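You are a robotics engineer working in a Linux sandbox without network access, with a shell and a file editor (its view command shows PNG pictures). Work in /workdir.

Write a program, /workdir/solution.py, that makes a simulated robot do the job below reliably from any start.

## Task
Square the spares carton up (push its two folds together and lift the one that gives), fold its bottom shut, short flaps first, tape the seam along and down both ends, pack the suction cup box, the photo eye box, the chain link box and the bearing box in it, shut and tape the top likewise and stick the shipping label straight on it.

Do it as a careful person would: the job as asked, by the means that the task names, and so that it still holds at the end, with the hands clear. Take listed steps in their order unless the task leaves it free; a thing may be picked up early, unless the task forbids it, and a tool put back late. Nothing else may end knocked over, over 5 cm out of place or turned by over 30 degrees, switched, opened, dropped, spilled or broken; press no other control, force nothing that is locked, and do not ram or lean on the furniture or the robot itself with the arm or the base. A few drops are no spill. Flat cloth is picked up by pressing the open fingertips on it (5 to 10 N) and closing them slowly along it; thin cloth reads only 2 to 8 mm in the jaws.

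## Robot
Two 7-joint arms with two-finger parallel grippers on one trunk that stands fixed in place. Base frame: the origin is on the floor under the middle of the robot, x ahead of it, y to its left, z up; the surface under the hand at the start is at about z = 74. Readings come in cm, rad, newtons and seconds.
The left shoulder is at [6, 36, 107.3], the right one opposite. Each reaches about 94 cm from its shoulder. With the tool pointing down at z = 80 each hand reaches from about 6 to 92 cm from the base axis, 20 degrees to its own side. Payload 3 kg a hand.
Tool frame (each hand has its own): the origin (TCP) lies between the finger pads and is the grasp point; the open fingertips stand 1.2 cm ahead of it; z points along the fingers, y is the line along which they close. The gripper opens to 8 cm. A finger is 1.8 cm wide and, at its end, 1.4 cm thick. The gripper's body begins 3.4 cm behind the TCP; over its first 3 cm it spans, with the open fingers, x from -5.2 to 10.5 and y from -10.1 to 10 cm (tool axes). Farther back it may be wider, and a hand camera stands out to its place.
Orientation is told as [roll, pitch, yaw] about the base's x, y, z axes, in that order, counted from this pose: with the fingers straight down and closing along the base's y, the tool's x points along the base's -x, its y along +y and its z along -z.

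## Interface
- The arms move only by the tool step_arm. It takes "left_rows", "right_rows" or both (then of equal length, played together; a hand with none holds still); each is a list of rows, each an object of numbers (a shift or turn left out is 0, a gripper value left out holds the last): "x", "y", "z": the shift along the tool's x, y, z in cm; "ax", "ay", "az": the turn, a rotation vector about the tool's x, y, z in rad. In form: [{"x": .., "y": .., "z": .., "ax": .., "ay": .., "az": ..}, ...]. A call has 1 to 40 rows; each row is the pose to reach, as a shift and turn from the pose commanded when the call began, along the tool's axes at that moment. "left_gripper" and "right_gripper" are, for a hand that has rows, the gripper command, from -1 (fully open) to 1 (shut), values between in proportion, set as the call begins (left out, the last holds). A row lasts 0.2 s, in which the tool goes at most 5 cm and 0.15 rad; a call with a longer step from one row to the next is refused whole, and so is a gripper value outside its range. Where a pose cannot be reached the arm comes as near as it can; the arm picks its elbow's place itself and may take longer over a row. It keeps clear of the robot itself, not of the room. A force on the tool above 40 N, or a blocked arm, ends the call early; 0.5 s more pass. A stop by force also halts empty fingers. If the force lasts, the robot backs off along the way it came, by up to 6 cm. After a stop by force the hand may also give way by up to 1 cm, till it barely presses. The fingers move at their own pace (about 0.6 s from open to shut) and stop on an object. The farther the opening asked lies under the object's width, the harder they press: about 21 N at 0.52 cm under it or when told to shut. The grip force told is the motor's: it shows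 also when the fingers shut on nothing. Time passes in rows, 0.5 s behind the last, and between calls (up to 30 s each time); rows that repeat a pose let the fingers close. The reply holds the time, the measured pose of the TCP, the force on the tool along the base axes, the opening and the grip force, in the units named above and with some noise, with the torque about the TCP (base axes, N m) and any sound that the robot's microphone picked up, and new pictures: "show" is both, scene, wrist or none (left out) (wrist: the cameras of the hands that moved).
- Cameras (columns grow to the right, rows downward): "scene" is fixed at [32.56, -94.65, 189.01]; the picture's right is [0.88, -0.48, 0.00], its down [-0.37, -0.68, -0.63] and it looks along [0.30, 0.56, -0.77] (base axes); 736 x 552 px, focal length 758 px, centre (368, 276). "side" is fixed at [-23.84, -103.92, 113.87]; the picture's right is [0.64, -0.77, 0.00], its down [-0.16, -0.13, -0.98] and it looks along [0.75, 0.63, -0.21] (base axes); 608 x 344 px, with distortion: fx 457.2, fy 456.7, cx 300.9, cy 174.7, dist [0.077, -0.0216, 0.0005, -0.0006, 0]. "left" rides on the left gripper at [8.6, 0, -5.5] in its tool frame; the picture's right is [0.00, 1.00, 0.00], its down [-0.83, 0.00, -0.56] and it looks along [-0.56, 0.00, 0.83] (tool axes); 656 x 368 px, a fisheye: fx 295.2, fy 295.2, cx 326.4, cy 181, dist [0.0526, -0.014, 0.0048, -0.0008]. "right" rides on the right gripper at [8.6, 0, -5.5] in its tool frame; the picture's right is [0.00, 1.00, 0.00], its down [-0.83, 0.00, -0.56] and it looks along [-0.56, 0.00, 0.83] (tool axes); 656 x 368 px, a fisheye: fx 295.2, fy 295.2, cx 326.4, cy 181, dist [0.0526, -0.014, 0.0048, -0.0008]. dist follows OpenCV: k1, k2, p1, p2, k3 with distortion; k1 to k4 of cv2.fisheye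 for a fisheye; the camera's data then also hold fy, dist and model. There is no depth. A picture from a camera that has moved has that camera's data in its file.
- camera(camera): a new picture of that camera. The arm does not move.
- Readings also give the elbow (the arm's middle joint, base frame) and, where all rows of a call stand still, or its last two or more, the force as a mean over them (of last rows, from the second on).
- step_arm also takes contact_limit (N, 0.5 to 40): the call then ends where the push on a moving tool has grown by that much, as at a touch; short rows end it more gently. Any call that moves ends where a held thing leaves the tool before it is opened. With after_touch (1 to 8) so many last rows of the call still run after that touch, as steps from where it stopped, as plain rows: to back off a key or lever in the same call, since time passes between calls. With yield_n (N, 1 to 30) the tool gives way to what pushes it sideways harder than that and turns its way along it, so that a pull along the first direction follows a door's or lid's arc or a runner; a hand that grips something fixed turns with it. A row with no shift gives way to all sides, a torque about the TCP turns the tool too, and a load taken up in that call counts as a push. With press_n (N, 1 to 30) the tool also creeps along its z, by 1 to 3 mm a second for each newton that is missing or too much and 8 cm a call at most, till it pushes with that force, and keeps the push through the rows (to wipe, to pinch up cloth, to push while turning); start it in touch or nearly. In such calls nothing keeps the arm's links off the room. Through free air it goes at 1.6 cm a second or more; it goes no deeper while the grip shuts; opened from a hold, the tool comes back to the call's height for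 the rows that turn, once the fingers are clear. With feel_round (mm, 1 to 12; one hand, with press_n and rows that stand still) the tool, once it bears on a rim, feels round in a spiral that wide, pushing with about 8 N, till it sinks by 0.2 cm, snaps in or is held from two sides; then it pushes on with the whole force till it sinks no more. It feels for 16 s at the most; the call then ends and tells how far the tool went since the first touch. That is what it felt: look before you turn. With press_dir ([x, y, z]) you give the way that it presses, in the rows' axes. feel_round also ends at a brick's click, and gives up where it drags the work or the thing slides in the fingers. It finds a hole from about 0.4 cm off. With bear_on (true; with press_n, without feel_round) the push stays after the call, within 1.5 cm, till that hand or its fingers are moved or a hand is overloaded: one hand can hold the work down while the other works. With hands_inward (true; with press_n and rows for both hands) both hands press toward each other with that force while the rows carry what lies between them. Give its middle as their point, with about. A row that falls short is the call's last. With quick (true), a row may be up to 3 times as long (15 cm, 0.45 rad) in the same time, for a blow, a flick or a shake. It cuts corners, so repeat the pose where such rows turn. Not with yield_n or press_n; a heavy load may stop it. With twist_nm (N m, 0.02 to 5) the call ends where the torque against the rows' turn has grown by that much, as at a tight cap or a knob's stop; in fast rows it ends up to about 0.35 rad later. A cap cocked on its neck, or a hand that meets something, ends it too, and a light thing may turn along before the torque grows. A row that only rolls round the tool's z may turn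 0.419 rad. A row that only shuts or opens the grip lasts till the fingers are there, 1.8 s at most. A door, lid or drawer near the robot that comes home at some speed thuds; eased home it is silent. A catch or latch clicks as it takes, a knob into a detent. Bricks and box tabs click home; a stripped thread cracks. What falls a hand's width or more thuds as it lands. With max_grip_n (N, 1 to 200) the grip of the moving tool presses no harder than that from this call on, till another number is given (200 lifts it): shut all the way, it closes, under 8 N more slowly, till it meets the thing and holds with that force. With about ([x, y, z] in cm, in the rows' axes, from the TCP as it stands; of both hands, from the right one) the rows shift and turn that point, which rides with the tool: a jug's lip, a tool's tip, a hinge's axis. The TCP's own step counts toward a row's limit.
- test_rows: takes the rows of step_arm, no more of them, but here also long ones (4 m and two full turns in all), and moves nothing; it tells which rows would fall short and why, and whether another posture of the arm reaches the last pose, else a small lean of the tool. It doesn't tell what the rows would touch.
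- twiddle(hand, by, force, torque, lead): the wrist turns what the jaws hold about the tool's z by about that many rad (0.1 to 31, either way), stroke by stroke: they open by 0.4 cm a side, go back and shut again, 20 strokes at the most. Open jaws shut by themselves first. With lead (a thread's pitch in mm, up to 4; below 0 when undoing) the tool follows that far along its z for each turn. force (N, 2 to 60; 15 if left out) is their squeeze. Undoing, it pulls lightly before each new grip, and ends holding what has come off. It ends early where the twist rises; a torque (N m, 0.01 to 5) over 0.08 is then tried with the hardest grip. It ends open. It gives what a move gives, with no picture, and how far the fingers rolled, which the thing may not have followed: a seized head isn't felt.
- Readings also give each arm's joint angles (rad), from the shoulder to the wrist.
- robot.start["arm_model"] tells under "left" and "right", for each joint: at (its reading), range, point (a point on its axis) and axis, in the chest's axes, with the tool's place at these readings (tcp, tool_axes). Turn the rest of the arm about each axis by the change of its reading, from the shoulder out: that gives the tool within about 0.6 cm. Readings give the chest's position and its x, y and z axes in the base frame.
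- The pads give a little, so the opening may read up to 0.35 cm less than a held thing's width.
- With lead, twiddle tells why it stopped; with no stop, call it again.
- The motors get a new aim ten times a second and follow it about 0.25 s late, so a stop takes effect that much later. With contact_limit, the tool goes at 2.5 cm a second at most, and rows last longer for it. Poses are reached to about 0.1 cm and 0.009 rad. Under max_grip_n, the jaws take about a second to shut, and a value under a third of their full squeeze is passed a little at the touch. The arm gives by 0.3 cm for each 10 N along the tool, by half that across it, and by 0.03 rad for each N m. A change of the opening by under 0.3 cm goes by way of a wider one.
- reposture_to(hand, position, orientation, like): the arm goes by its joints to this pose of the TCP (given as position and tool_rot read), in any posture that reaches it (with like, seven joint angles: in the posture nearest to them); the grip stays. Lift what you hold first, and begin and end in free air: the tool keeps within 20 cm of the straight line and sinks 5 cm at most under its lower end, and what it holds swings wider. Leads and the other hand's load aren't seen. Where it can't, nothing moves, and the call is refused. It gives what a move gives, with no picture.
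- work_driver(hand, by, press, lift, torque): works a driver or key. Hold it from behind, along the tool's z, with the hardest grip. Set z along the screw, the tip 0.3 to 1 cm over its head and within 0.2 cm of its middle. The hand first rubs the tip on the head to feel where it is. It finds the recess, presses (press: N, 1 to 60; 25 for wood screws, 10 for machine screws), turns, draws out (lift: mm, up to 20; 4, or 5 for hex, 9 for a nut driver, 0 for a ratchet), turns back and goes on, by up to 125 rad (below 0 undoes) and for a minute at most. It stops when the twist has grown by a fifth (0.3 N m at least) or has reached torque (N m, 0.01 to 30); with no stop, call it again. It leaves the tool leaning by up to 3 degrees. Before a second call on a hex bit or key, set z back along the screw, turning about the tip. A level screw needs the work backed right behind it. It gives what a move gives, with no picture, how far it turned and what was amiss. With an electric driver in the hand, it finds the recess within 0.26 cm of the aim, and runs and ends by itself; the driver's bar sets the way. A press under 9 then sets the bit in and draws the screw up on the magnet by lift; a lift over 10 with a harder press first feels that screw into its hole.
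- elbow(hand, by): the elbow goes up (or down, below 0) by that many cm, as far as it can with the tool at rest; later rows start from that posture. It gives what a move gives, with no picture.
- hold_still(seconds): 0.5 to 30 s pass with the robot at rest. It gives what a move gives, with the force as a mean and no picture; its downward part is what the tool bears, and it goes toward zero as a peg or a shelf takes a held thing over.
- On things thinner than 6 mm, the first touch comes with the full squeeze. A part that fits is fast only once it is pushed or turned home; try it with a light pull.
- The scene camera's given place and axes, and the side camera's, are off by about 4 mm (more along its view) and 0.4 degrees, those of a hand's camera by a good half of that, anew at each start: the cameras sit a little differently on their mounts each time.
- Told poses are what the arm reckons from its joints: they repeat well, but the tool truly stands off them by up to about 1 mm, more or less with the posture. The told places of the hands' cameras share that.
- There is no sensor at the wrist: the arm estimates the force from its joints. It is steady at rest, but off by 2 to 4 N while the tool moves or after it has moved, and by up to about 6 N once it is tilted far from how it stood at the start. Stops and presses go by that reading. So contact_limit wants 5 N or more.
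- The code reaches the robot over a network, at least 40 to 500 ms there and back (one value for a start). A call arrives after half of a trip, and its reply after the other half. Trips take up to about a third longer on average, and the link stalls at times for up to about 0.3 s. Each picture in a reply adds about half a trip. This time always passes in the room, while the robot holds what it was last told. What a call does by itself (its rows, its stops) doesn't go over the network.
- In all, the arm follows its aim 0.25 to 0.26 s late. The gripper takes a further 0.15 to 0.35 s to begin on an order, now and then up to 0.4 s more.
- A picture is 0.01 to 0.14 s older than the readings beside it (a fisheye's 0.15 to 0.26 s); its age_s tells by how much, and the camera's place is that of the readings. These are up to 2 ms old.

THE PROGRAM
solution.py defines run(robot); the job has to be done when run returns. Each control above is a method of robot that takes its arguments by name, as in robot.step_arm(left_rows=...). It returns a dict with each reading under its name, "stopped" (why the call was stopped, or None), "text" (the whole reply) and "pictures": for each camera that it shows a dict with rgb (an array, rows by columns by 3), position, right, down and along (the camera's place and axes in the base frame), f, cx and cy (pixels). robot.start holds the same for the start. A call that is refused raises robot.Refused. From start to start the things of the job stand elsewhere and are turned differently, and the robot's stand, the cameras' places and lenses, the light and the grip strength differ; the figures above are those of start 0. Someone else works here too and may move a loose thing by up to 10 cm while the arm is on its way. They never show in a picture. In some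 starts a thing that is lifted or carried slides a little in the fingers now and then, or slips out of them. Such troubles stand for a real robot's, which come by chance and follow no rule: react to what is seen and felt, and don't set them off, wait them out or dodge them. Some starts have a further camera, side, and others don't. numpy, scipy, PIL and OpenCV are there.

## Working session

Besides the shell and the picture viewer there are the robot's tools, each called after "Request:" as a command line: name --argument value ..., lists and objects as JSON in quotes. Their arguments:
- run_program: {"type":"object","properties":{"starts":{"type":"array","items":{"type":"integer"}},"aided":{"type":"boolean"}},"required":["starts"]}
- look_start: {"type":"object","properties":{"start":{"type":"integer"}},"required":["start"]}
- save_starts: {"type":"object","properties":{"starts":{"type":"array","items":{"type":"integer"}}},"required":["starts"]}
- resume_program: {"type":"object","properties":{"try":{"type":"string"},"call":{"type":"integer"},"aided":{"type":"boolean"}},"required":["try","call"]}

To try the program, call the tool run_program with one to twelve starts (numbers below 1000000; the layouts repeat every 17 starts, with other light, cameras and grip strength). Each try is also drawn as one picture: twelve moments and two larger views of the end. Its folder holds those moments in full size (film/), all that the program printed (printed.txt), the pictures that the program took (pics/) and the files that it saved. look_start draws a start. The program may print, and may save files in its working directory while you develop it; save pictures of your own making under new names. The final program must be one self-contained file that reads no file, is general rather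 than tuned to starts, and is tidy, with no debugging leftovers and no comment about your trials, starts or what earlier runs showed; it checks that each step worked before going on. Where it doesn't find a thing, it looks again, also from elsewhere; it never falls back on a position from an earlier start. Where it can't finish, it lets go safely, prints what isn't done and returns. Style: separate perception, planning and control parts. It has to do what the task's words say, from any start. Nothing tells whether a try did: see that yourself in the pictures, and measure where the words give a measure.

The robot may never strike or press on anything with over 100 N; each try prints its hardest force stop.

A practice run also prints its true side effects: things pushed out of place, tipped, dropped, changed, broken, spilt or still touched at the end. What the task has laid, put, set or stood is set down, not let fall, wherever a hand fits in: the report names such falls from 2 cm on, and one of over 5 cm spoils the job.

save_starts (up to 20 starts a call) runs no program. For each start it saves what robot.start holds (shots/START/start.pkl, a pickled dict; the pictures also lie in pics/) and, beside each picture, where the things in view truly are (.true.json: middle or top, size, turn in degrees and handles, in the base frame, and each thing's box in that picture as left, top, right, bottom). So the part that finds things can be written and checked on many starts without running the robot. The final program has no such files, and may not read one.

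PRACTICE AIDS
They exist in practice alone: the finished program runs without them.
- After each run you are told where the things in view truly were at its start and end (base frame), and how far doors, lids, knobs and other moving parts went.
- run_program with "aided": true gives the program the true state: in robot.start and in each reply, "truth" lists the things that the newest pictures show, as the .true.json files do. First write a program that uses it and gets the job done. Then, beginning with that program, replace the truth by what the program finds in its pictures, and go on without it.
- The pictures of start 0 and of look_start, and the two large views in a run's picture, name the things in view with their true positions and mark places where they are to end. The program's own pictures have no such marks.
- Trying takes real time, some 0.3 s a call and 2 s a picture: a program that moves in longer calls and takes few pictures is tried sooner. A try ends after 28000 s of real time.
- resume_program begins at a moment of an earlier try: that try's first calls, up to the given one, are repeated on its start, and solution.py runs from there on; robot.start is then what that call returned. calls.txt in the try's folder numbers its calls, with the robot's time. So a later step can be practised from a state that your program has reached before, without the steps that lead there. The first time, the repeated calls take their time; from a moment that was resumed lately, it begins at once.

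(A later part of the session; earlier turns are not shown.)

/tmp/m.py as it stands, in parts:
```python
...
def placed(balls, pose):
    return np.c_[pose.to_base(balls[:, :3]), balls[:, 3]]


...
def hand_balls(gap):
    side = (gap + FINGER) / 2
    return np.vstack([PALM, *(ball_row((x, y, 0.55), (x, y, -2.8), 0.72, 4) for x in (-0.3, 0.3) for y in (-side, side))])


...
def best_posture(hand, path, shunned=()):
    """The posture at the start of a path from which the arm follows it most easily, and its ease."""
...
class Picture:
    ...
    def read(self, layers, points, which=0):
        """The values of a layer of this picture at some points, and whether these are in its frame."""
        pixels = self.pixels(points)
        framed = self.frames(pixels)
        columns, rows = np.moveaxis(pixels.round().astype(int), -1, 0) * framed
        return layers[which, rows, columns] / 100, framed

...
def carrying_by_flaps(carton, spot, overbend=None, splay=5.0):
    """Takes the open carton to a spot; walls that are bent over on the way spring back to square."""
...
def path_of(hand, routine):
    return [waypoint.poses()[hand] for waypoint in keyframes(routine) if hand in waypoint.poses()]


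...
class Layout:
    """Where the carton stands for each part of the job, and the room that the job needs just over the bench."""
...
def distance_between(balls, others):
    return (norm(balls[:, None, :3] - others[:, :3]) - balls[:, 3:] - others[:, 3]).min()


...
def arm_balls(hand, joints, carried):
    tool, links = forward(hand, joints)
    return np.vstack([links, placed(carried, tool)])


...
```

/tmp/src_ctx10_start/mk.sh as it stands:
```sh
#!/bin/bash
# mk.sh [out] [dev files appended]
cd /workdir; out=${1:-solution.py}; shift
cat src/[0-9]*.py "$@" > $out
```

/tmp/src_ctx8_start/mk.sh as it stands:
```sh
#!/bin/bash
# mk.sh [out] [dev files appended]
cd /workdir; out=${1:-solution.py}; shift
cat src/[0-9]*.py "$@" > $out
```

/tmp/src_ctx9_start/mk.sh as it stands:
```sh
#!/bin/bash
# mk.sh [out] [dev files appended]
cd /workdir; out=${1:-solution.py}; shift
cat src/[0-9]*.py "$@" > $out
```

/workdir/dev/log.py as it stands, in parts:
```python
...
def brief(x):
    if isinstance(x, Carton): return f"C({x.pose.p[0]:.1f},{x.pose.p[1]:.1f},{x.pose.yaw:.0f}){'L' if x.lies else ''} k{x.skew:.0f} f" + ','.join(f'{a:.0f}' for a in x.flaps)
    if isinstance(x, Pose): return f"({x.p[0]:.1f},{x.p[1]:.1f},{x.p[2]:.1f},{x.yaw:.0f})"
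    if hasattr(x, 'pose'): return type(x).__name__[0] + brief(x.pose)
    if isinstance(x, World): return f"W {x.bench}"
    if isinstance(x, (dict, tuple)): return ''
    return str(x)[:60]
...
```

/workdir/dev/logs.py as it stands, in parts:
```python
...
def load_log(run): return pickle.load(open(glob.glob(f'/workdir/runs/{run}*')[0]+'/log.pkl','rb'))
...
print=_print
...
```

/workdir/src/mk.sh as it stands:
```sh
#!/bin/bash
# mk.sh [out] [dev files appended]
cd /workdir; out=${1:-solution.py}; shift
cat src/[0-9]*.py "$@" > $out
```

```bash
cd /workdir; cat src/3_arm.py src/8_control.py
```

```text
# =========================================================== model of the arms

SHOULDER = np.array([6.0, -36.0, 107.3])    # of the right arm; the left is its mirror image
MIRROR = {LEFT: np.diag([1.0, -1.0, 1.0]), RIGHT: np.eye(3)}
UPPER_ARM, ELBOW_CRANK, FOREARM, WRIST_CRANK, HAND_LENGTH = 31.6, 8.25, 38.4, 8.8, 20.7
JOINT_MIN = np.array([-2.862, -1.728, -2.862, 0.467, -2.862, -0.576, -3.648])
JOINT_MAX = np.array([2.862, 1.728, 2.862, 3.037, 2.862, 3.124, 2.077])

WIDE_OPEN = 8.0
FINGER = 1.4                # thickness
TIP = 1.2                   # fingertips, ahead of the TCP
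TIP_SIDE = 0.9              # half a finger's width
CAMERA = at(8.6, 0, -5.5, np.array([[0, -0.828, -0.561], [1, 0, 0], [0, -0.561, 0.828]]))
PALM = np.vstack([
    *(ball_row((x, -9.6, z), (x, 9.6, z), 0.8, 11) for x in (-1.3, 1.3) for z in (-4.1, -7.1, -10.1)),
    ball_row((-3.6, 0, -5.9), (-3.6, 0, -6.5), 2.0, 2),
    ball_row((3, 0, -10), (8, 0, -8), 1.0, 3),
    *(ball_row((x, -0.75, z), (x, 0.75, z), 0.6, 2) for x in (8.2, 10.7) for z in (-5.3, -7.8)),
    ball_row((0, -5.5, -13), (0, 5.5, -13), 3.6, 5),
    ball_row((0, 0, -16), (0, 0, -24), 5.3, 3),
])


def hanging(azimuth, lean=0.0):
    """Axes of a tool that points down, its camera toward azimuth and its fingers leaning that way."""
    return rz(azimuth) @ ry(-lean) @ rx(180)


def drawn_in(hand, pose, by):
    """The pose brought level toward the hand's shoulder."""
    return Pose(pose.p + by * unit((MIRROR[hand] @ SHOULDER - pose.p) * (1, 1, 0)), pose.R)


def hand_balls(gap):
    side = (gap + FINGER) / 2
    return np.vstack([PALM, *(ball_row((x, y, 0.55), (x, y, -2.8), 0.72, 4) for x in (-0.3, 0.3) for y in (-side, side))])


def forward(hand, joints):
    """Pose of the TCP and a cloud of balls for the links."""
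    angles = np.degrees(joints)
    axes = rz(angles[0]) @ ry(angles[1]) @ rz(angles[2])
    upper = SHOULDER + UPPER_ARM * axes[:, 2]
    elbow = upper + ELBOW_CRANK * axes[:, 0]
    axes = axes @ ry(angles[3])
    fore = elbow - ELBOW_CRANK * axes[:, 0]
    wrist = fore + FOREARM * axes[:, 2]
    axes, mirror = axes @ rz(angles[4]) @ ry(angles[5]), MIRROR[hand]
    tcp = wrist - WRIST_CRANK * axes[:, 0] + HAND_LENGTH * axes[:, 2]
    bracket = wrist + 7.8 * axes[:, 1]
    links = np.vstack([ball_row(SHOULDER, upper, 7.0, 4), ball_row(elbow, wrist, 6.8, 8),
                       ball_row(bracket, mix(bracket, fore, 0.3), 5.2, 3)])
    return Pose(mirror @ tcp, mirror @ axes @ rz(angles[6]) @ mirror), placed(links, at(axes=mirror))


def solutions(hand, pose, q7):
    """For a column of angles of the last joint, the four postures that reach a pose; not a number where there is none."""
    mirror = MIRROR[hand]
    x, y, z = (mirror @ pose.R @ mirror).T
    crank = np.cos(q7) * x - np.sin(q7) * y
    wrist = mirror @ pose.p - HAND_LENGTH * z + WRIST_CRANK * crank - SHOULDER
    upper, fore = np.hypot(UPPER_ARM, ELBOW_CRANK), np.hypot(FOREARM, ELBOW_CRANK)

    def dot(a, b):
        return (a * b).sum(-1, keepdims=True)

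    found = []
    with np.errstate(invalid="ignore"):
        q4 = JOINT_MIN[3] + np.arccos((dot(wrist, wrist) - upper ** 2 - fore ** 2) / (2 * upper * fore))
        across = ELBOW_CRANK * (np.cos(q4) - 1) - UPPER_ARM * np.sin(q4)
        along = ELBOW_CRANK * np.sin(q4) + UPPER_ARM * np.cos(q4) + FOREARM
        ahead, aside = dot(wrist, z), -dot(wrist, crank)
        for branch in (1, -1):
            q6 = np.arctan2(aside, ahead) + branch * np.arccos(along / np.hypot(ahead, aside))
            q6 = (q6 + 1.8) % (2 * np.pi) - 1.8
            z5, x5 = np.cos(q6) * z - np.sin(q6) * crank, np.sin(q6) * z + np.cos(q6) * crank
            x4 = (wrist - along * z5) / across
            q5 = np.arctan2(dot(x5, np.cross(z5, x4)), dot(x5, x4))
            z3, x3 = np.cos(q4) * z5 - np.sin(q4) * x4, np.sin(q4) * z5 + np.cos(q4) * x4
            for side in (1, -1):
                q1, q2 = np.arctan2(side * z3[:, 1:2], side * z3[:, :1]), side * np.arccos(z3[:, 2:])
                y2 = np.hstack([-np.sin(q1), np.cos(q1), 0 * q1])
                x2 = np.hstack([np.cos(q1) * np.cos(q2), np.sin(q1) * np.cos(q2), -np.sin(q2)])
                found.append(np.hstack([q1, q2, np.arctan2(dot(x3, y2), dot(x3, x2)), q4, q5, q6, q7]))
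    return np.array(found)


def postures(hand, pose, passes=2):
    """The joint angles that reach a pose; each pass spreads them more evenly."""
    last = np.linspace(JOINT_MIN[6], JOINT_MAX[6], 120)
    for _ in range(passes):
        steps = norm(np.diff(np.nan_to_num(solutions(hand, pose, last[:, None])), axis=1)).max(0)
        way = np.r_[0, np.cumsum(steps.clip(max=1))]
        last = np.interp(np.linspace(0, way[-1], 260), way, last)
    found = np.vstack(solutions(hand, pose, last[:, None]))
    return found[joint_room(found) > 0.02]


def joint_room(joints):
    return np.minimum(joints - JOINT_MIN, JOINT_MAX - joints).min(-1)


def ease(joints):
    """High for a posture well inside the joints' ranges with the elbow up."""
    q1, q2, q3 = joints[..., 0], joints[..., 1], joints[..., 2]
    inward = np.maximum(np.sin(q1) * np.sin(q2) - 0.4, 0)
    return np.minimum(joint_room(joints), 0.6) - 0.12 * np.abs(q3) - 0.02 * np.abs(q1) - 0.4 * inward


def reach(hand, pose):
    """How far inside their ranges the joints can be at a pose."""
    return joint_room(postures(hand, pose, passes=0)).max(initial=-1.0)


def nearest_posture(hand, pose, joints):
    options = postures(hand, pose)
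    return options[norm(options - joints).argmin()] if len(options) else None


def best_posture(hand, path, shunned=()):
    """The posture at the start of a path from which the arm follows it most easily, and its ease."""
    starts = postures(hand, path[0])[::2]
    starts = starts[np.argsort(-ease(starts))[:60]]
    joints, worst = starts, ease(starts)
    for pose in (start.toward(end, share) for start, end in zip(path, path[1:])
                 for share in shares(max(start.distance(end) / 8, start.angle(end) / 12))):
        options = postures(hand, pose)
        if not len(options) or not len(joints):
            return None, -np.inf
        steps = cdist(joints, options)
        joints = options[(steps ** 2 + np.maximum(0.45 - joint_room(options), 0) ** 2).argmin(1)]
        worst = np.where(steps.min(1) > 0.9, -np.inf, np.minimum(worst, ease(joints)))
    if not len(starts) or worst.max() == -np.inf:
        return None, -np.inf
    best = (worst + 0.2 * ease(starts) - sum(0.3 * (norm(starts - other) < 0.7) for other in shunned)).argmax()
    return starts[best], worst[best]


# ===================================================================== control

class Arms:
    """Moves the arms, and keeps track of the poses that they were last told."""

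    ROW_TIME, ROW_TURN, MOST_ROWS = 0.2, 7.0, 40
    GIVE = np.array([0.015, 0.015, 0.03])   # cm for each newton, along the tool's axes

    def __init__(self, robot):
        self.robot = robot
        self.readings = robot.hold_still(seconds=0.5)
        self.aims = {hand: self.pose(hand) for hand in HANDS}
        self.mountings = {hand: at() for hand in HANDS}     # of the cameras, from their told places
        self.loads = dict.fromkeys(HANDS)                   # balls in the tool's frame
        self.ways_back = []                                 # strokes that undo the last ones

    def pose(self, hand):
        turn = Rotation.from_euler("xyz", self.readings[f"{hand}_tool_rot"]).as_matrix()
        return Pose(np.array(self.readings[f"{hand}_position"], float), turn @ hanging(180))

    def joints(self, hand):
        return np.array(self.readings[f"{hand}_joint angles"])

    def gap(self, hand):
        return self.readings[f"{hand}_finger_gap"]

    def force(self, hand):
        return np.array(self.readings.get(f"{hand}_mean force", self.readings[f"{hand}_force"]))

    def carried(self, hand):
        balls = hand_balls(self.gap(hand))
        return balls if self.loads[hand] is None else np.vstack([balls, self.loads[hand]])

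    def balls(self, hand):
        return arm_balls(hand, self.joints(hand), self.carried(hand))

    def pictures(self, hands):
        self.readings = self.robot.hold_still(seconds=0.5)
        bare = {hand: arm_balls(hand, self.joints(hand), hand_balls(self.gap(hand))) for hand in HANDS}
        return [Picture(self.robot.camera(camera=hand)["pictures"][hand], hand, self.mountings[hand], self.gap(hand), bare[OTHER[hand]])
                for hand in hands]

    def rows_of(self, step):
        """For each hand the poses of a stroke's rows, after the pose where it begins."""
        paths = {hand: [self.aims[hand]] for hand in step.waypoints[0].poses()}
        for waypoint in step.waypoints:
            legs = {hand: (paths[hand][-1], goal) for hand, goal in waypoint.poses().items()}
            rows = max(max(start.distance(goal) / (step.speed * self.ROW_TIME), start.angle(goal) / self.ROW_TURN)
                       for start, goal in legs.values())
            for hand, (start, goal) in legs.items():
                paths[hand] += [start.toward(goal, share) for share in shares(rows)]
        return {hand: path + path[-1:] * round(step.dwell / self.ROW_TIME) for hand, path in paths.items()}

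    def play(self, step):
        """Plays a stroke; raises Trouble where it is cut short."""
        paths = self.rows_of(step)
        gap_before = min(WIDE_OPEN, max(map(self.gap, paths)))
        for first in range(1, max(map(len, paths.values())), self.MOST_ROWS):
            if stopped := self.send({hand: path[first:first + self.MOST_ROWS] for hand, path in paths.items()}, step):
                break
        self.remember(step, paths, gap_before)
        self.check(stopped)
        for hand, path in paths.items():
            if step.holds is not None and not max(step.holds - 0.5, step.holds / 2) <= self.gap(hand) <= step.holds + 0.4:
                self.emptied(hand)
                raise Trouble(f"the {hand} hand does not hold what it should")
            if step.press is not None and self.pose(hand).distance(path[-1]) > 1.8:
                raise Trouble(f"the {hand} hand did not meet what it was to press on")

    def check(self, stopped):
        for hand in HANDS:
            if f"({hand} hand): the held thing left" in str(stopped):
                self.emptied(hand)
        if stopped:
            raise Trouble(stopped)

    def emptied(self, hand):
        self.loads[hand], self.ways_back = None, []

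    def remember(self, step, paths, gap_before):
        """Keeps the way back from as far as a stroke got; there is none past a press or a release."""
        if step.gap or step.press is not None:
            for hand in paths:
                self.emptied(hand)
            return
        rows = [Waypoint(**dict(zip(paths, poses))) for poses in zip(*paths.values())]
        misses = [sum(self.pose(hand).distance(pose) + self.pose(hand).angle(pose) / 5 for hand, pose in row.poses().items()) for row in rows]
        opening = {} if step.gap is None else {"gap": gap_before, "dwell": 0.6}
        self.ways_back.append(stroke(*rows[max(np.argmin(misses) - 1, 0)::-1], speed=min(step.speed, 5), **opening))

    def retrace(self):
        """Undoes the last strokes, so that what was picked up is set down where it was."""
        try:
            for step in self.ways_back[::-1]:
                self.play(step)
        finally:
            self.ways_back = []

    def send(self, paths, step):
        """Gives the reason why the rows were cut short, if they were."""
        orders = {} if step.limit is None else {"contact_limit": step.limit}
        for hand, path in paths.items():
            aim = self.aims[hand]
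            pressed = np.zeros(3) if step.press is None else unit(step.press) @ aim.R
            rows = [np.r_[pose.p - pressed * (pose.p @ pressed), Rotation.from_matrix(pose.R).as_rotvec()]
                    for pose in (aim.inverse() @ pose for pose in path)]
            orders[f"{hand}_rows"] = [dict(zip(("x", "y", "z", "ax", "ay", "az"), row.tolist())) for row in rows]
            if step.gap is not None:
                orders[f"{hand}_gripper"] = float(1 - 2 * step.gap / WIDE_OPEN)
            if step.press is not None:
                orders.update(press_n=float(norm(step.press)), press_dir=pressed.tolist())
        self.readings = self.robot.step_arm(**orders)
        stopped = self.readings["stopped"] or next((key for key in self.readings if "out of reach" in key), None)
        for hand, path in paths.items():
            self.aims[hand] = self.likely_aim(hand, path[-1]) if stopped or step.press is not None else path[-1]
        return stopped

    def likely_aim(self, hand, asked):
        """After a stop or a press, the robot aims where it stands but for what it gives under the push."""
        pose = self.pose(hand)
        return Pose(pose.to_base(-self.GIVE * (self.force(hand) @ pose.R)), asked.R if pose.angle(asked) < 1.5 else pose.R)

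    def feel(self, waypoints, direction, push):
        """Goes through the right hand's waypoints till it is pushed that hard; gives the number of the last one."""
        for number, waypoint in enumerate(waypoints):
            self.play(stroke(waypoint, speed=3, dwell=0.4))
            if number < 2:
                free = self.force(RIGHT)
            elif (self.force(RIGHT) - free) @ direction >= push:
                return number
        raise Trouble("nothing is felt where the carton should be")

    def travel(self, hand, pose, posture, obstacles):
        """Takes an arm by its joints to a pose; tells whether it found a way."""
        if self.aims[hand].distance(pose) < 3 and np.abs(self.joints(hand) - posture).max() < 0.35:
            self.play(stroke(Waypoint(**{hand: pose})))
            return True
        if distance_between(arm_balls(hand, posture, self.carried(hand)), self.balls(OTHER[hand])) < 1:
            return False
        for refusals in range(3):
            ways = joint_ways(hand, self.joints(hand), posture, self.carried(hand), obstacles, self.balls(OTHER[hand]))
            way = next(itertools.islice(ways, refusals, None), None)
            if way is None:
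                return False
            stops = [mix(first, second, share) for first, second in zip(way, way[1:])
                     for share in shares(np.abs(second - first).max() / 0.9)]
            try:
                for joints in stops[:-1]:
                    self.reposture(hand, forward(hand, joints)[0], joints)
                self.reposture(hand, pose, posture)
                return True
            except self.robot.Refused:
                continue
        return False

    def reposture(self, hand, pose, joints):
        turn = Rotation.from_matrix(pose.R @ hanging(180)).as_euler("xyz")
        self.readings = self.robot.reposture_to(hand=hand, position=pose.p.tolist(), orientation=turn.tolist(),
                                                like=joints.tolist())
        self.aims[hand] = self.likely_aim(hand, pose) if self.readings["stopped"] else pose
        if any(hand in step.waypoints[0].poses() for step in self.ways_back):
            self.ways_back = []
        self.check(self.readings["stopped"])

    def lower_elbow(self, hand, by):
        self.readings, self.ways_back = self.robot.elbow(hand=hand, by=-by), []
```

```bash
cd /workdir; ls runs/054_start41 runs/054_start41/film; grep -n "" runs/054_start41/calls.txt | awk -F'[ :]+' '{print}' | sed -n 195,250p | cut -c1-200
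```

```text
runs/054_start41:
calls.txt
film
film.png
lines.txt
log.pkl
marks.pkl
pics
printed.txt
solution.py

runs/054_start41/film:
00_0s.png
01_22s.png
02_46s.png
03_97s.png
04_124s.png
05_155s.png
06_195s.png
07_250s.png
08_314s.png
09_389s.png
10_490s.png
11_602s.png
195:195 379.0 s camera
196:196 379.3 s camera
197:197 382.3 s step_arm
198:198 384.2 s step_arm
199:199 385.6 s step_arm
200:200 386.7 s step_arm
201:201 389.2 s step_arm
202:202 390.9 s step_arm
203:203 394.2 s step_arm
204:204 397.7 s step_arm
205:205 404.2 s step_arm
206:206 407.3 s step_arm
207:207 409.6 s step_arm
208:208 411.6 s reposture_to
209:209 413.3 s reposture_to
210:210 414.5 s hold_still
211:211 414.8 s camera
212:212 415.1 s camera
213:213 419.7 s reposture_to
214:214 421.5 s reposture_to
215:215 422.6 s step_arm
216:216 423.9 s hold_still
217:217 424.0 s camera
218:218 426.4 s step_arm
219:219 428.4 s step_arm
220:220 430.8 s step_arm
221:221 432.9 s step_arm
222:222 437.4 s step_arm
223:223 438.7 s step_arm
224:224 440.9 s step_arm
225:225 442.4 s step_arm
226:226 444.2 s reposture_to
227:227 446.4 s reposture_to
228:228 448.4 s reposture_to
229:229 450.5 s reposture_to
230:230 451.7 s hold_still
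231:231 451.9 s camera
232:232 452.2 s camera
233:233 465.9 s step_arm
234:234 467.6 s step_arm
235:235 468.7 s step_arm
236:236 469.8 s step_arm
237:237 471.5 s reposture_to
238:238 473.1 s reposture_to
239:239 474.4 s hold_still
240:240 474.6 s camera
241:241 474.9 s camera
242:242 483.2 s step_arm
243:243 484.9 s step_arm
244:244 485.9 s step_arm
245:245 487.1 s step_arm
246:246 488.2 s reposture_to
247:247 489.3 s step_arm
248:248 490.5 s hold_still
249:249 490.7 s camera
250:250 491.0 s camera
```

```bash
cd /workdir; cat dev/log.py; cat dev/logs.py; cat dev/mkx.py; ls runs/054_start41/pics | tail -30
```

```text
# ---------------------------------------------------------------- dev: logging, checkpoints
import pickle, time, os, sys, types, base64, zlib, traceback
def _register():
    m = types.ModuleType('sol'); m.__dict__.update(globals()); sys.modules['sol'] = m
    for c in (Pose, Block, Carton, Box, Spare, Gun, Label, Feeder, Paint, Bench, World, Layout, Picture, Grasp, Waypoint, Stroke): c.__module__ = 'sol'
_init = Picture.__init__
def _pinit(self, data, *a):
    _init(self, data, *a); self.truth = data.get('truth'); self.clock = data.get('clock')
Picture.__init__ = _pinit
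def _get(self): return {**{k: v for k, v in self.__dict__.items() if k in ('hand', 'told', 'pose', 'focal', 'centre', 'bend', 'gap', 'other_arm', 'truth', 'clock')}, 'rgb': cv2.imencode('.png', self.rgb)[1].tobytes()}
def _set(self, d):
    self.__dict__.update(d); self.rgb = cv2.imdecode(np.frombuffer(d['rgb'], np.uint8), 1)
    if 'occluders' in d: o = d['occluders']; self.gap = norm(o[-1, :3] - o[-5, :3]) - FINGER; o = o[:-len(hand_balls(0))]; self.other_arm = o[o[:, 3] > 0]
Picture.__getstate__, Picture.__setstate__ = _get, _set
def _copy(self): o = object.__new__(Picture); o.__dict__.update(self.__dict__); return o
Picture.__copy__ = _copy
def brief(x):
    if isinstance(x, Carton): return f"C({x.pose.p[0]:.1f},{x.pose.p[1]:.1f},{x.pose.yaw:.0f}){'L' if x.lies else ''} k{x.skew:.0f} f" + ','.join(f'{a:.0f}' for a in x.flaps)
    if isinstance(x, Pose): return f"({x.p[0]:.1f},{x.p[1]:.1f},{x.p[2]:.1f},{x.yaw:.0f})"
    if hasattr(x, 'pose'): return type(x).__name__[0] + brief(x.pose)
    if isinstance(x, World): return f"W {x.bench}"
    if isinstance(x, (dict, tuple)): return ''
    return str(x)[:60]
def refusal(kw):
    h, A = kw['hand'], JOB.arms; a, b = A.joints(h), np.array(kw['like']); o = arm_balls(OTHER[h], A.joints(OTHER[h]), hand_balls(4)); Q = [mix(a, b, t) for t in np.linspace(0, 1, 11)]
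    apart = [distance_between(arm_balls(h, q, hand_balls(4)), o) for q in Q]; z = [forward(h, q)[0].p[2] for q in Q]
    return f"{a.round(2).tolist()}>{b.round(2).tolist()} {A.pose(h).p.round()}>{np.round(kw['position'])} apart {apart[0]:.0f}/{min(apart):.0f}/{apart[-1]:.0f} sink {min(z[0], z[-1]) - min(z):.0f}".replace(', ', ',')
class Proxy:
    def __init__(s, r): s.r, s.start, s.Refused, s.clock, s.n, s.pics = r, r.start, r.Refused, 0, 0, 0
    def __getattr__(s, name):
        def call(**kw):
            s.n += 1
            try: r = getattr(s.r, name)(**kw)
            except s.Refused as e: print(f'  [{s.clock:.0f}] REFUSED', kw.get('hand'), refusal(kw) if 'no way there' in str(e) else name + str(e)[:150]); raise
            s.clock = r.get('clock', s.clock)
            if name == 'camera':
                s.pics += 1
                for p in r['pictures'].values(): p['truth'] = r.get('truth'); p['clock'] = s.clock
            h = str(r.get('heard') or '').replace('rip', '').strip(', ')
            if h: print(f'  [{s.clock:.0f}] heard', h)
            return r
        return call
LOG = []; RESUME = None; STOP = 99; QUIET = ('track_carton',); _print = print; LINES = []
def print(*a, end='\n'):
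    s = ' '.join(map(str, a)); LINES.append(s + end)
    if os.environ.get('DRY') or 'VERBOSE' in globals() or any(k in s for k in ('TROUBLE', 'GUN', 'REFUSED', 'DONE', 'FAILED', 'clock', 'Error', 'None', 'False', 'thud', 'OFF', 'SLID', 'ON LID')): _print(s, end=end)
def light(x):
    if isinstance(x, Picture):
        if '_light' not in x.__dict__: o = copy(x); o.__dict__.pop('edges', 0); x._light = o
        return x._light
    if isinstance(x, World): return replace(x, boxes=dict(x.boxes), packed=dict(x.packed))
    return type(x)(map(light, x)) if type(x) in (list, tuple) else x
def against_truth(name, a, out):
    """error of a finding; '' where no truth is given"""
    P = a[0]
    if not hasattr(out, 'pose') or not truth_of(P): return ''
    if name == 'find_packed': out = replace(out, pose=a[1].pose @ out.pose)
    if isinstance(out, Carton):
        t = true_carton(P, out)
        if t is None: return ''
        f = 0 if name == 'track_carton' or out.flaps == SHUT else np.abs(np.subtract(t.flaps, out.flaps))[::1 + (min(out.flaps[::2]) > 25)].max()
        d, g = t.pose.distance(out.pose), t.pose.angle(out.pose); return f'e{d:.1f}/{g:.0f}/{f:.0f}' + (' OFF ' + brief(t)) * bool(d > .6 or g > 3 or f > 8 or abs(t.skew - out.skew) > 4)
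    if isinstance(out, Gun):
        t = next((t for n, t in truth_of(P).items() if 'gun' in n and 'handles' in t), None)
        if t is None: return ''
        c, h = out.pose.to_local(t['centre']), out.pose.to_local(t['handles'][0]) - (-9.35, -1.75, 0); r = c + (c - h) * 1.5
        return f'e{norm(c):.1f} roller{r.round(1)}' + ' OFF' * bool(norm(r) > .8)
    if isinstance(out, Box): t = true_box(P, next(s for s in SPARES if s.paint == out.paint)); t = t and t.turned_like(out)
    else: t = true_label(P)
    if t is None: return ''
    d, g = t.pose.distance(out.pose), abs(wrapped(t.pose.yaw - out.pose.yaw, 180)); return f'e{d:.1f}/{g:.0f}' + (' OFF ' + brief(t)) * bool(d > .6 or g > 5)
DEPTH = [0]
def logged(name):
    fn = globals()[name]
    def call(*a, **k):
        if DEPTH[0]: return fn(*a, **k)
        t = time.process_time(); DEPTH[0] += 1
        try: out = fn(*a, **k)
        finally: DEPTH[0] -= 1
        LOG.append((STEP, name, light(a), k, light(out)))
        try: e = against_truth(name, a, out)
        except Exception as x: e = repr(x)
        if name == 'find_held' and out: e += f' slid {(a[2].to_local(out.pose.p) - a[2].to_local(a[1].pose.p)).round(1)} {out.pose.angle(a[1].pose):.0f}' + ' SLID' * bool(out.pose.distance(a[1].pose) > 1)
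        if name == 'find_label' and out: e += ' ON LID ' + brief(a[1].inverse() @ out.pose)
        if name == 'is_taped': e += str(np.round(tape_cover(a[0], replace(a[1], flaps=SHUT)), 2))
        print(f'  [{ROBOT.clock:.0f}]', name, *(s.name[:2] for s in a if isinstance(s, Spare)), brief(out), e, *([f'{time.process_time() - t:.0f}s'] if time.process_time() - t > 5 else []))
        return out
    globals()[name] = call
def _note(self, t): print(f'  [{ROBOT.clock:.0f}] TROUBLE', f's{STEP}', str(t).split(';')[0][:110], '<', ' '.join(f'{f.name}:{f.lineno}' for f in traceback.extract_tb(t.__traceback__)[1:4] if f.name not in ('perform', 'play', 'check', '_lplay')), LAST[0], np.round(self.arms.pose(LEFT).p), np.round(self.arms.pose(RIGHT).p))
Job.note = _note
LAST = ['']; NAMED = {}; _stroke0 = stroke
def stroke(*a, **k):
    s = _stroke0(*a, **k); f = sys._getframe(1)
    while f.f_code.co_name in ('pinch', 'through', 'stroke'): f = f.f_back
    NAMED[id(s)] = f'{f.f_code.co_name}:{f.f_lineno}'; return s
_play0 = Arms.play
def _lplay(self, step): LAST[0] = NAMED.get(id(step)); _play0(self, step); LAST[0] = ''
Arms.play = _lplay
_feel = Arms.feel
def _lfeel(self, *a):
    F, play = [], self.play
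    def recorded(step): play(step); F.append(self.force(RIGHT) @ a[1])
    self.play = recorded
    try: return _feel(self, *a)
    finally: del self.play; print(f'  [{ROBOT.clock:.0f}] felt', len(F) - 1, ' '.join(f'{f:.1f}' for f in F))
Arms.feel = _lfeel
_pictures = Arms.pictures
def _lpictures(self, hands):
    out = _pictures(self, hands); LOG.append((STEP, 'pictures', (out,), dict(aims=dict(self.aims), gaps={h: self.gap(h) for h in HANDS}), None)); return out
Arms.pictures = _lpictures
def dev_job(robot):
    global ROBOT, STEP, JOB
    _register(); STEP = 0
    for n in list(globals()):
        if n.startswith(('find_', 'track_')) or n in ('calibrated', 'is_taped'): logged(n)
    ROBOT = robot = Proxy(robot); JOB = job = Job(robot); first = 0; marks = {}
    if RESUME: first, job.world, job.layout, job.arms.mountings = pickle.loads(zlib.decompress(base64.b64decode(RESUME)))
    return job, first
def run(robot):
    global STEP
    t0 = time.time(); job, first = dev_job(robot); robot = ROBOT; marks = {}
    try:
        if 'experiment' in globals(): return experiment(job)
        for STEP, (name, step) in list(enumerate(job.steps()))[first:STOP]:
            if job.layout and STEP > 3: job.layout.room = job.layout.room[::5].astype(np.float32)
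            marks[STEP] = (robot.clock, base64.b64encode(zlib.compress(pickle.dumps((STEP, job.world, job.layout, job.arms.mountings)))).decode())
            print(f'{STEP} {name} [{robot.clock:.0f}]'); step()
        if STOP == 99: job.rest(*HANDS)
        print('DONE', end=' ')
    except Trouble as t: job.note(t); print('FAILED', end=' '); job.give_up()
    except Exception: print(traceback.format_exc()[-900:])
    finally:
        print(f'clock {robot.clock:.0f} calls {robot.n} pics {robot.pics} real {time.time() - t0:.0f} cpu {time.process_time():.0f}')
        if not os.environ.get('DRY'): open('lines.txt', 'w').write(''.join(LINES)); pickle.dump(marks, open('marks.pkl', 'wb')); pickle.dump(LOG, open('log.pkl', 'wb'))
"""loads the current sources and log.pkl files"""
import sys, subprocess, glob, os; sys.path.insert(0,'/workdir/dev')
_f=f'/tmp/m{os.getpid()}.py'; subprocess.run(['/workdir/src/mk.sh',_f,'dev/truth.py','dev/log.py']); exec(compile(open(_f).read(),_f,'exec')); _register()
np.set_printoptions(precision=2,suppress=True,linewidth=170)
def load_log(run): return pickle.load(open(glob.glob(f'/workdir/runs/{run}*')[0]+'/log.pkl','rb'))
def sheet(images,cols,scale=1.0,out='/workdir/pics/m.png',names=None):
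    ims=[cv2.resize(i,None,fx=scale,fy=scale,interpolation=cv2.INTER_AREA if scale<1 else cv2.INTER_CUBIC) for i in images]
    for k,i in enumerate(ims): cv2.putText(i,str(names[k] if names else k),(3,14),0,.5,(255,255,0),1)
    ims+= [ims[0]*0]*(-len(ims)%cols)
    cv2.imwrite(out,np.vstack([np.hstack(ims[i:i+cols]) for i in range(0,len(ims),cols)])[...,::-1])
print=_print
def drawn(p,things,scale=2,around=(),half=None):
    im=cv2.resize(p.rgb,None,fx=scale,fy=scale,interpolation=cv2.INTER_CUBIC)
    for t,c in zip(things,[(0,255,0),(255,0,255),(0,255,255),(255,255,0)]*3):
        if t is None: continue
        for s in outline_in([p],t,around):
            for q in (s.pixels+.5)*scale-.5: cv2.circle(im,tuple((q*16).round().astype(int)),14,c,-1,cv2.LINE_AA,4)
    if half:
        u,v=(p.pixels(next(t for t in things if t).pose.p).clip(0,(655,367))*scale).astype(int); im=np.pad(im,((half,half),(half,half),(0,0)))[v:v+2*half,u:u+2*half]
    return im[::-1,::-1].copy()
SURVEYS=['048_start11','049_start7','049_start14','049_start2','049_start9']+[f'051_start{i}' for i in range(17,29)]
def survey(run):
    f=f'/workdir/runs/{run}/survey7.pkl'
    if not os.path.exists(f): pickle.dump([a[0] for s,n,a,k,o in load_log(run) if n=='calibrate'][0],open(f,'wb'))
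    return pickle.load(open(f,'rb'))
def cal(run): return pickle.load(open(f'/workdir/runs/{run}/cal.pkl','rb'))
def recal(P,m):
    for p in P: p.pose=p.told@m[p.hand]
    return P
FULL=SURVEYS[:5]
def calls(run,*names):
    m=cal(run)[0]
    return [(s,n,(recal(a[0],m),*a[1:]),k,o) for s,n,a,k,o in load_log(run) if n in names]
"""mkx.py [--aid] [--run R --step N] [--stop M] [files]: builds a dev solution.py; prints the call to resume from"""
import sys, argparse, pickle, glob, subprocess
p=argparse.ArgumentParser(); p.add_argument('--aid',action='store_true'); p.add_argument('--run'); p.add_argument('--step',type=int); p.add_argument('--stop',type=int,default=99); p.add_argument('files',nargs='*'); a=p.parse_args()
tail=f'\nSTOP = {a.stop}\n'
if a.run:
    d=glob.glob(f'/workdir/runs/{a.run}*')[0]; clock,state=pickle.load(open(d+'/marks.pkl','rb'))[a.step]; tail+=f'RESUME = "{state}"\n'
    print(d.split('/')[-1],[l.strip() for l in open(d+'/calls.txt') if l[0].isdigit() and abs(float(l.split()[1])-clock)<.8])
open('/tmp/tail.py','w').write(tail)
subprocess.run(['/workdir/src/mk.sh','solution.py','dev/truth.py']+['dev/aid.py']*a.aid+['dev/log.py','/tmp/tail.py']+a.files)
270_right.json
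270_right.png
279_left.json
279_left.png
280_right.json
280_right.png
289_left.json
289_left.png
290_right.json
290_right.png
299_left.json
299_left.png
300_right.json
300_right.png
309_left.json
309_left.png
310_right.json
310_right.png
320_left.json
320_left.png
321_right.json
321_right.png
329_left.json
329_left.png
330_right.json
330_right.png
339_left.json
339_left.png
340_right.json
340_right.png
```

View /workdir/runs/054_start41/film/10_490s.png

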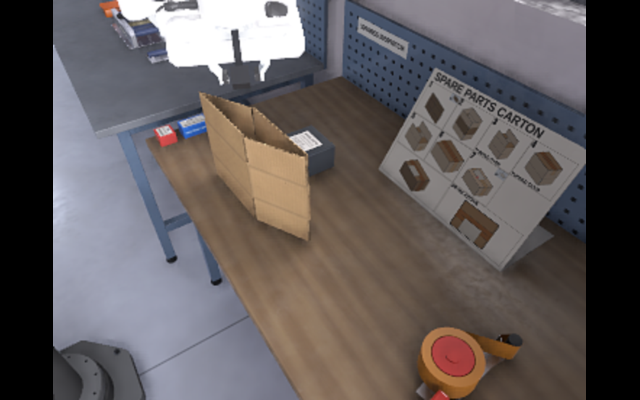

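```bash
cd /workdir; for r in runs/054_start* runs/052_start*; do echo -n "$r: "; grep -E "find_carton" $r/lines.txt | grep -v ")L" | head -1 | cut -c1-80; done
cat > /tmp/a1.py <<'E'
exec(open('/workdir/dev/logs.py').read())
L=load_log('054_start41')
w=[o for s,n,a,k,o in L if n=='calibrated'][0][1]
lay=Layout(w)
for k in 'opening standing folding taping turned packing aside labelling'.split(): print(k,brief(getattr(lay,k)))
print(brief(w.feeder),brief(w.gun))
c=[o for s,n,a,k,o in L if n=='find_carton'][-1]
for cc in (c,lay.standing):
    r=carrying_by_flaps(cc,lay.folding,137)
    P={h:path_of(h,r) for h in HANDS}
    sh=[]
    for _ in range(3):
        f={h:best_posture(h,P[h],sh) for h in HANDS}
        print(f)
        if any(v[0] is None for v in f.values()): break
        sh+=[v[0] for v in f.values()]
        print(distance_between(*(arm_balls(h,f[h][0],hand_balls(8)) for h in HANDS)), distance_between(*(placed(hand_balls(8),P[h][0]) for h in HANDS)))
E
OMP_NUM_THREADS=1 python3 /tmp/a1.py
```

```text
runs/054_start36:   [333] find_carton C(67.3,-17.3,15) k26 f-0,0,1,-0 e0.2/0/1 5s
runs/054_start41:   [452] find_carton C(70.2,-17.0,2) k26 f-3,-1,1,1 e0.0/0/3 12s
runs/054_start42:   [359] find_carton C(67.8,-17.3,14) k27 f-1,-0,0,0 e0.1/0/2 6s
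runs/054_start43:   [259] find_carton C(67.0,-17.9,16) k28 f-2,-0,0,0 e0.0/0/2 8s
runs/054_start44:   [354] find_carton C(68.8,-17.5,7) k28 f-1,1,2,-1 e0.0/1/2 6s
runs/054_start45:   [346] find_carton C(68.0,-17.4,13) k26 f-1,1,3,1 e0.1/0/3
runs/054_start46:   [318] find_carton C(67.9,-17.3,14) k26 f0,1,3,0 e0.1/0/2
runs/054_start47:   [318] find_carton C(68.3,-17.8,10) k27 f-1,0,1,1 e0.0/0/2
runs/054_start48:   [403] find_carton C(66.7,-18.7,16) k31 f-2,-0,0,1 e0.1/0/2
runs/054_start49:   [437] find_carton C(66.6,-18.0,19) k30 f-1,0,1,0 e0.2/0/2 5s
runs/052_start34:   [348] find_carton C(68.2,-17.7,11) k28 f-2,0,1,1 e0.1/0/2
runs/052_start35:   [368] find_carton C(66.4,-18.8,18) k31 f-1,0,0,-0 e0.1/0/1
runs/052_start37:   [366] find_carton C(66.7,-18.2,17) k28 f-2,1,0,-1 e0.0/0/1
runs/052_start38:   [305] find_carton C(66.4,-18.0,17) k29 f-1,0,1,0 e0.2/0/2
runs/052_start39:   [253] find_carton C(66.4,-17.6,18) k29 f-2,1,1,-0 e0.2/0/3
runs/052_start40:   [412] find_carton C(66.8,-18.0,15) k31 f-2,-0,1,-2 e0.1/0/2
opening C(64.0,-27.5,-0)L k2 f0,0,0,0
standing C(66.0,-18.0,20) k26 f0,0,0,0
folding C(65.0,-14.0,58) k90 f0,0,0,0
taping C(66.0,-16.0,30) k90 f0,0,0,0
turned C(66.0,-15.0,5) k90 f0,0,0,0
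packing C(65.0,-7.0,57) k90 f0,0,-76,0
aside C(65.0,-25.0,20) k90 f0,0,0,0
labelling C(63.0,-35.0,10) k90 f90,90,90,90
F(86.5,-8.9,81.5,-0) G(75.2,-75.6,76.9,10)
{'left': (None, -inf), 'right': (array([ 0.23,  0.26, -0.13,  1.72,  0.08,  1.08,  1.15]), np.float64(0.5619269837589289))}
{'left': (array([ 0.06,  0.71,  0.87,  1.25, -0.44,  1.4 , -3.04]), np.float64(0.49441757552937576)), 'right': (array([ 0.23,  0.24, -0.14,  1.75,  0.1 ,  1.1 ,  0.82]), np.float64(0.5690877555904682))}
4.930604837140957 6.4006122595501935
{'left': (array([-0.11,  0.97,  1.33,  1.22, -0.85,  1.55, -2.87]), np.float64(0.4386550057988045)), 'right': (array([-0.29,  0.26,  0.43,  1.75, -0.06,  1.09,  0.92]), np.float64(0.5035293028769257))}
5.752130307521557 6.4006122595501935
{'left': (array([ 0.38,  0.57,  0.36,  1.27, -0.1 ,  1.34, -3.2 ]), np.float64(0.3973506007797295)), 'right': (array([ 0.73,  0.3 , -0.7 ,  1.74,  0.28,  1.12,  0.71]), np.float64(0.5015923703090056))}
4.186863072289431 6.4006122595501935
```

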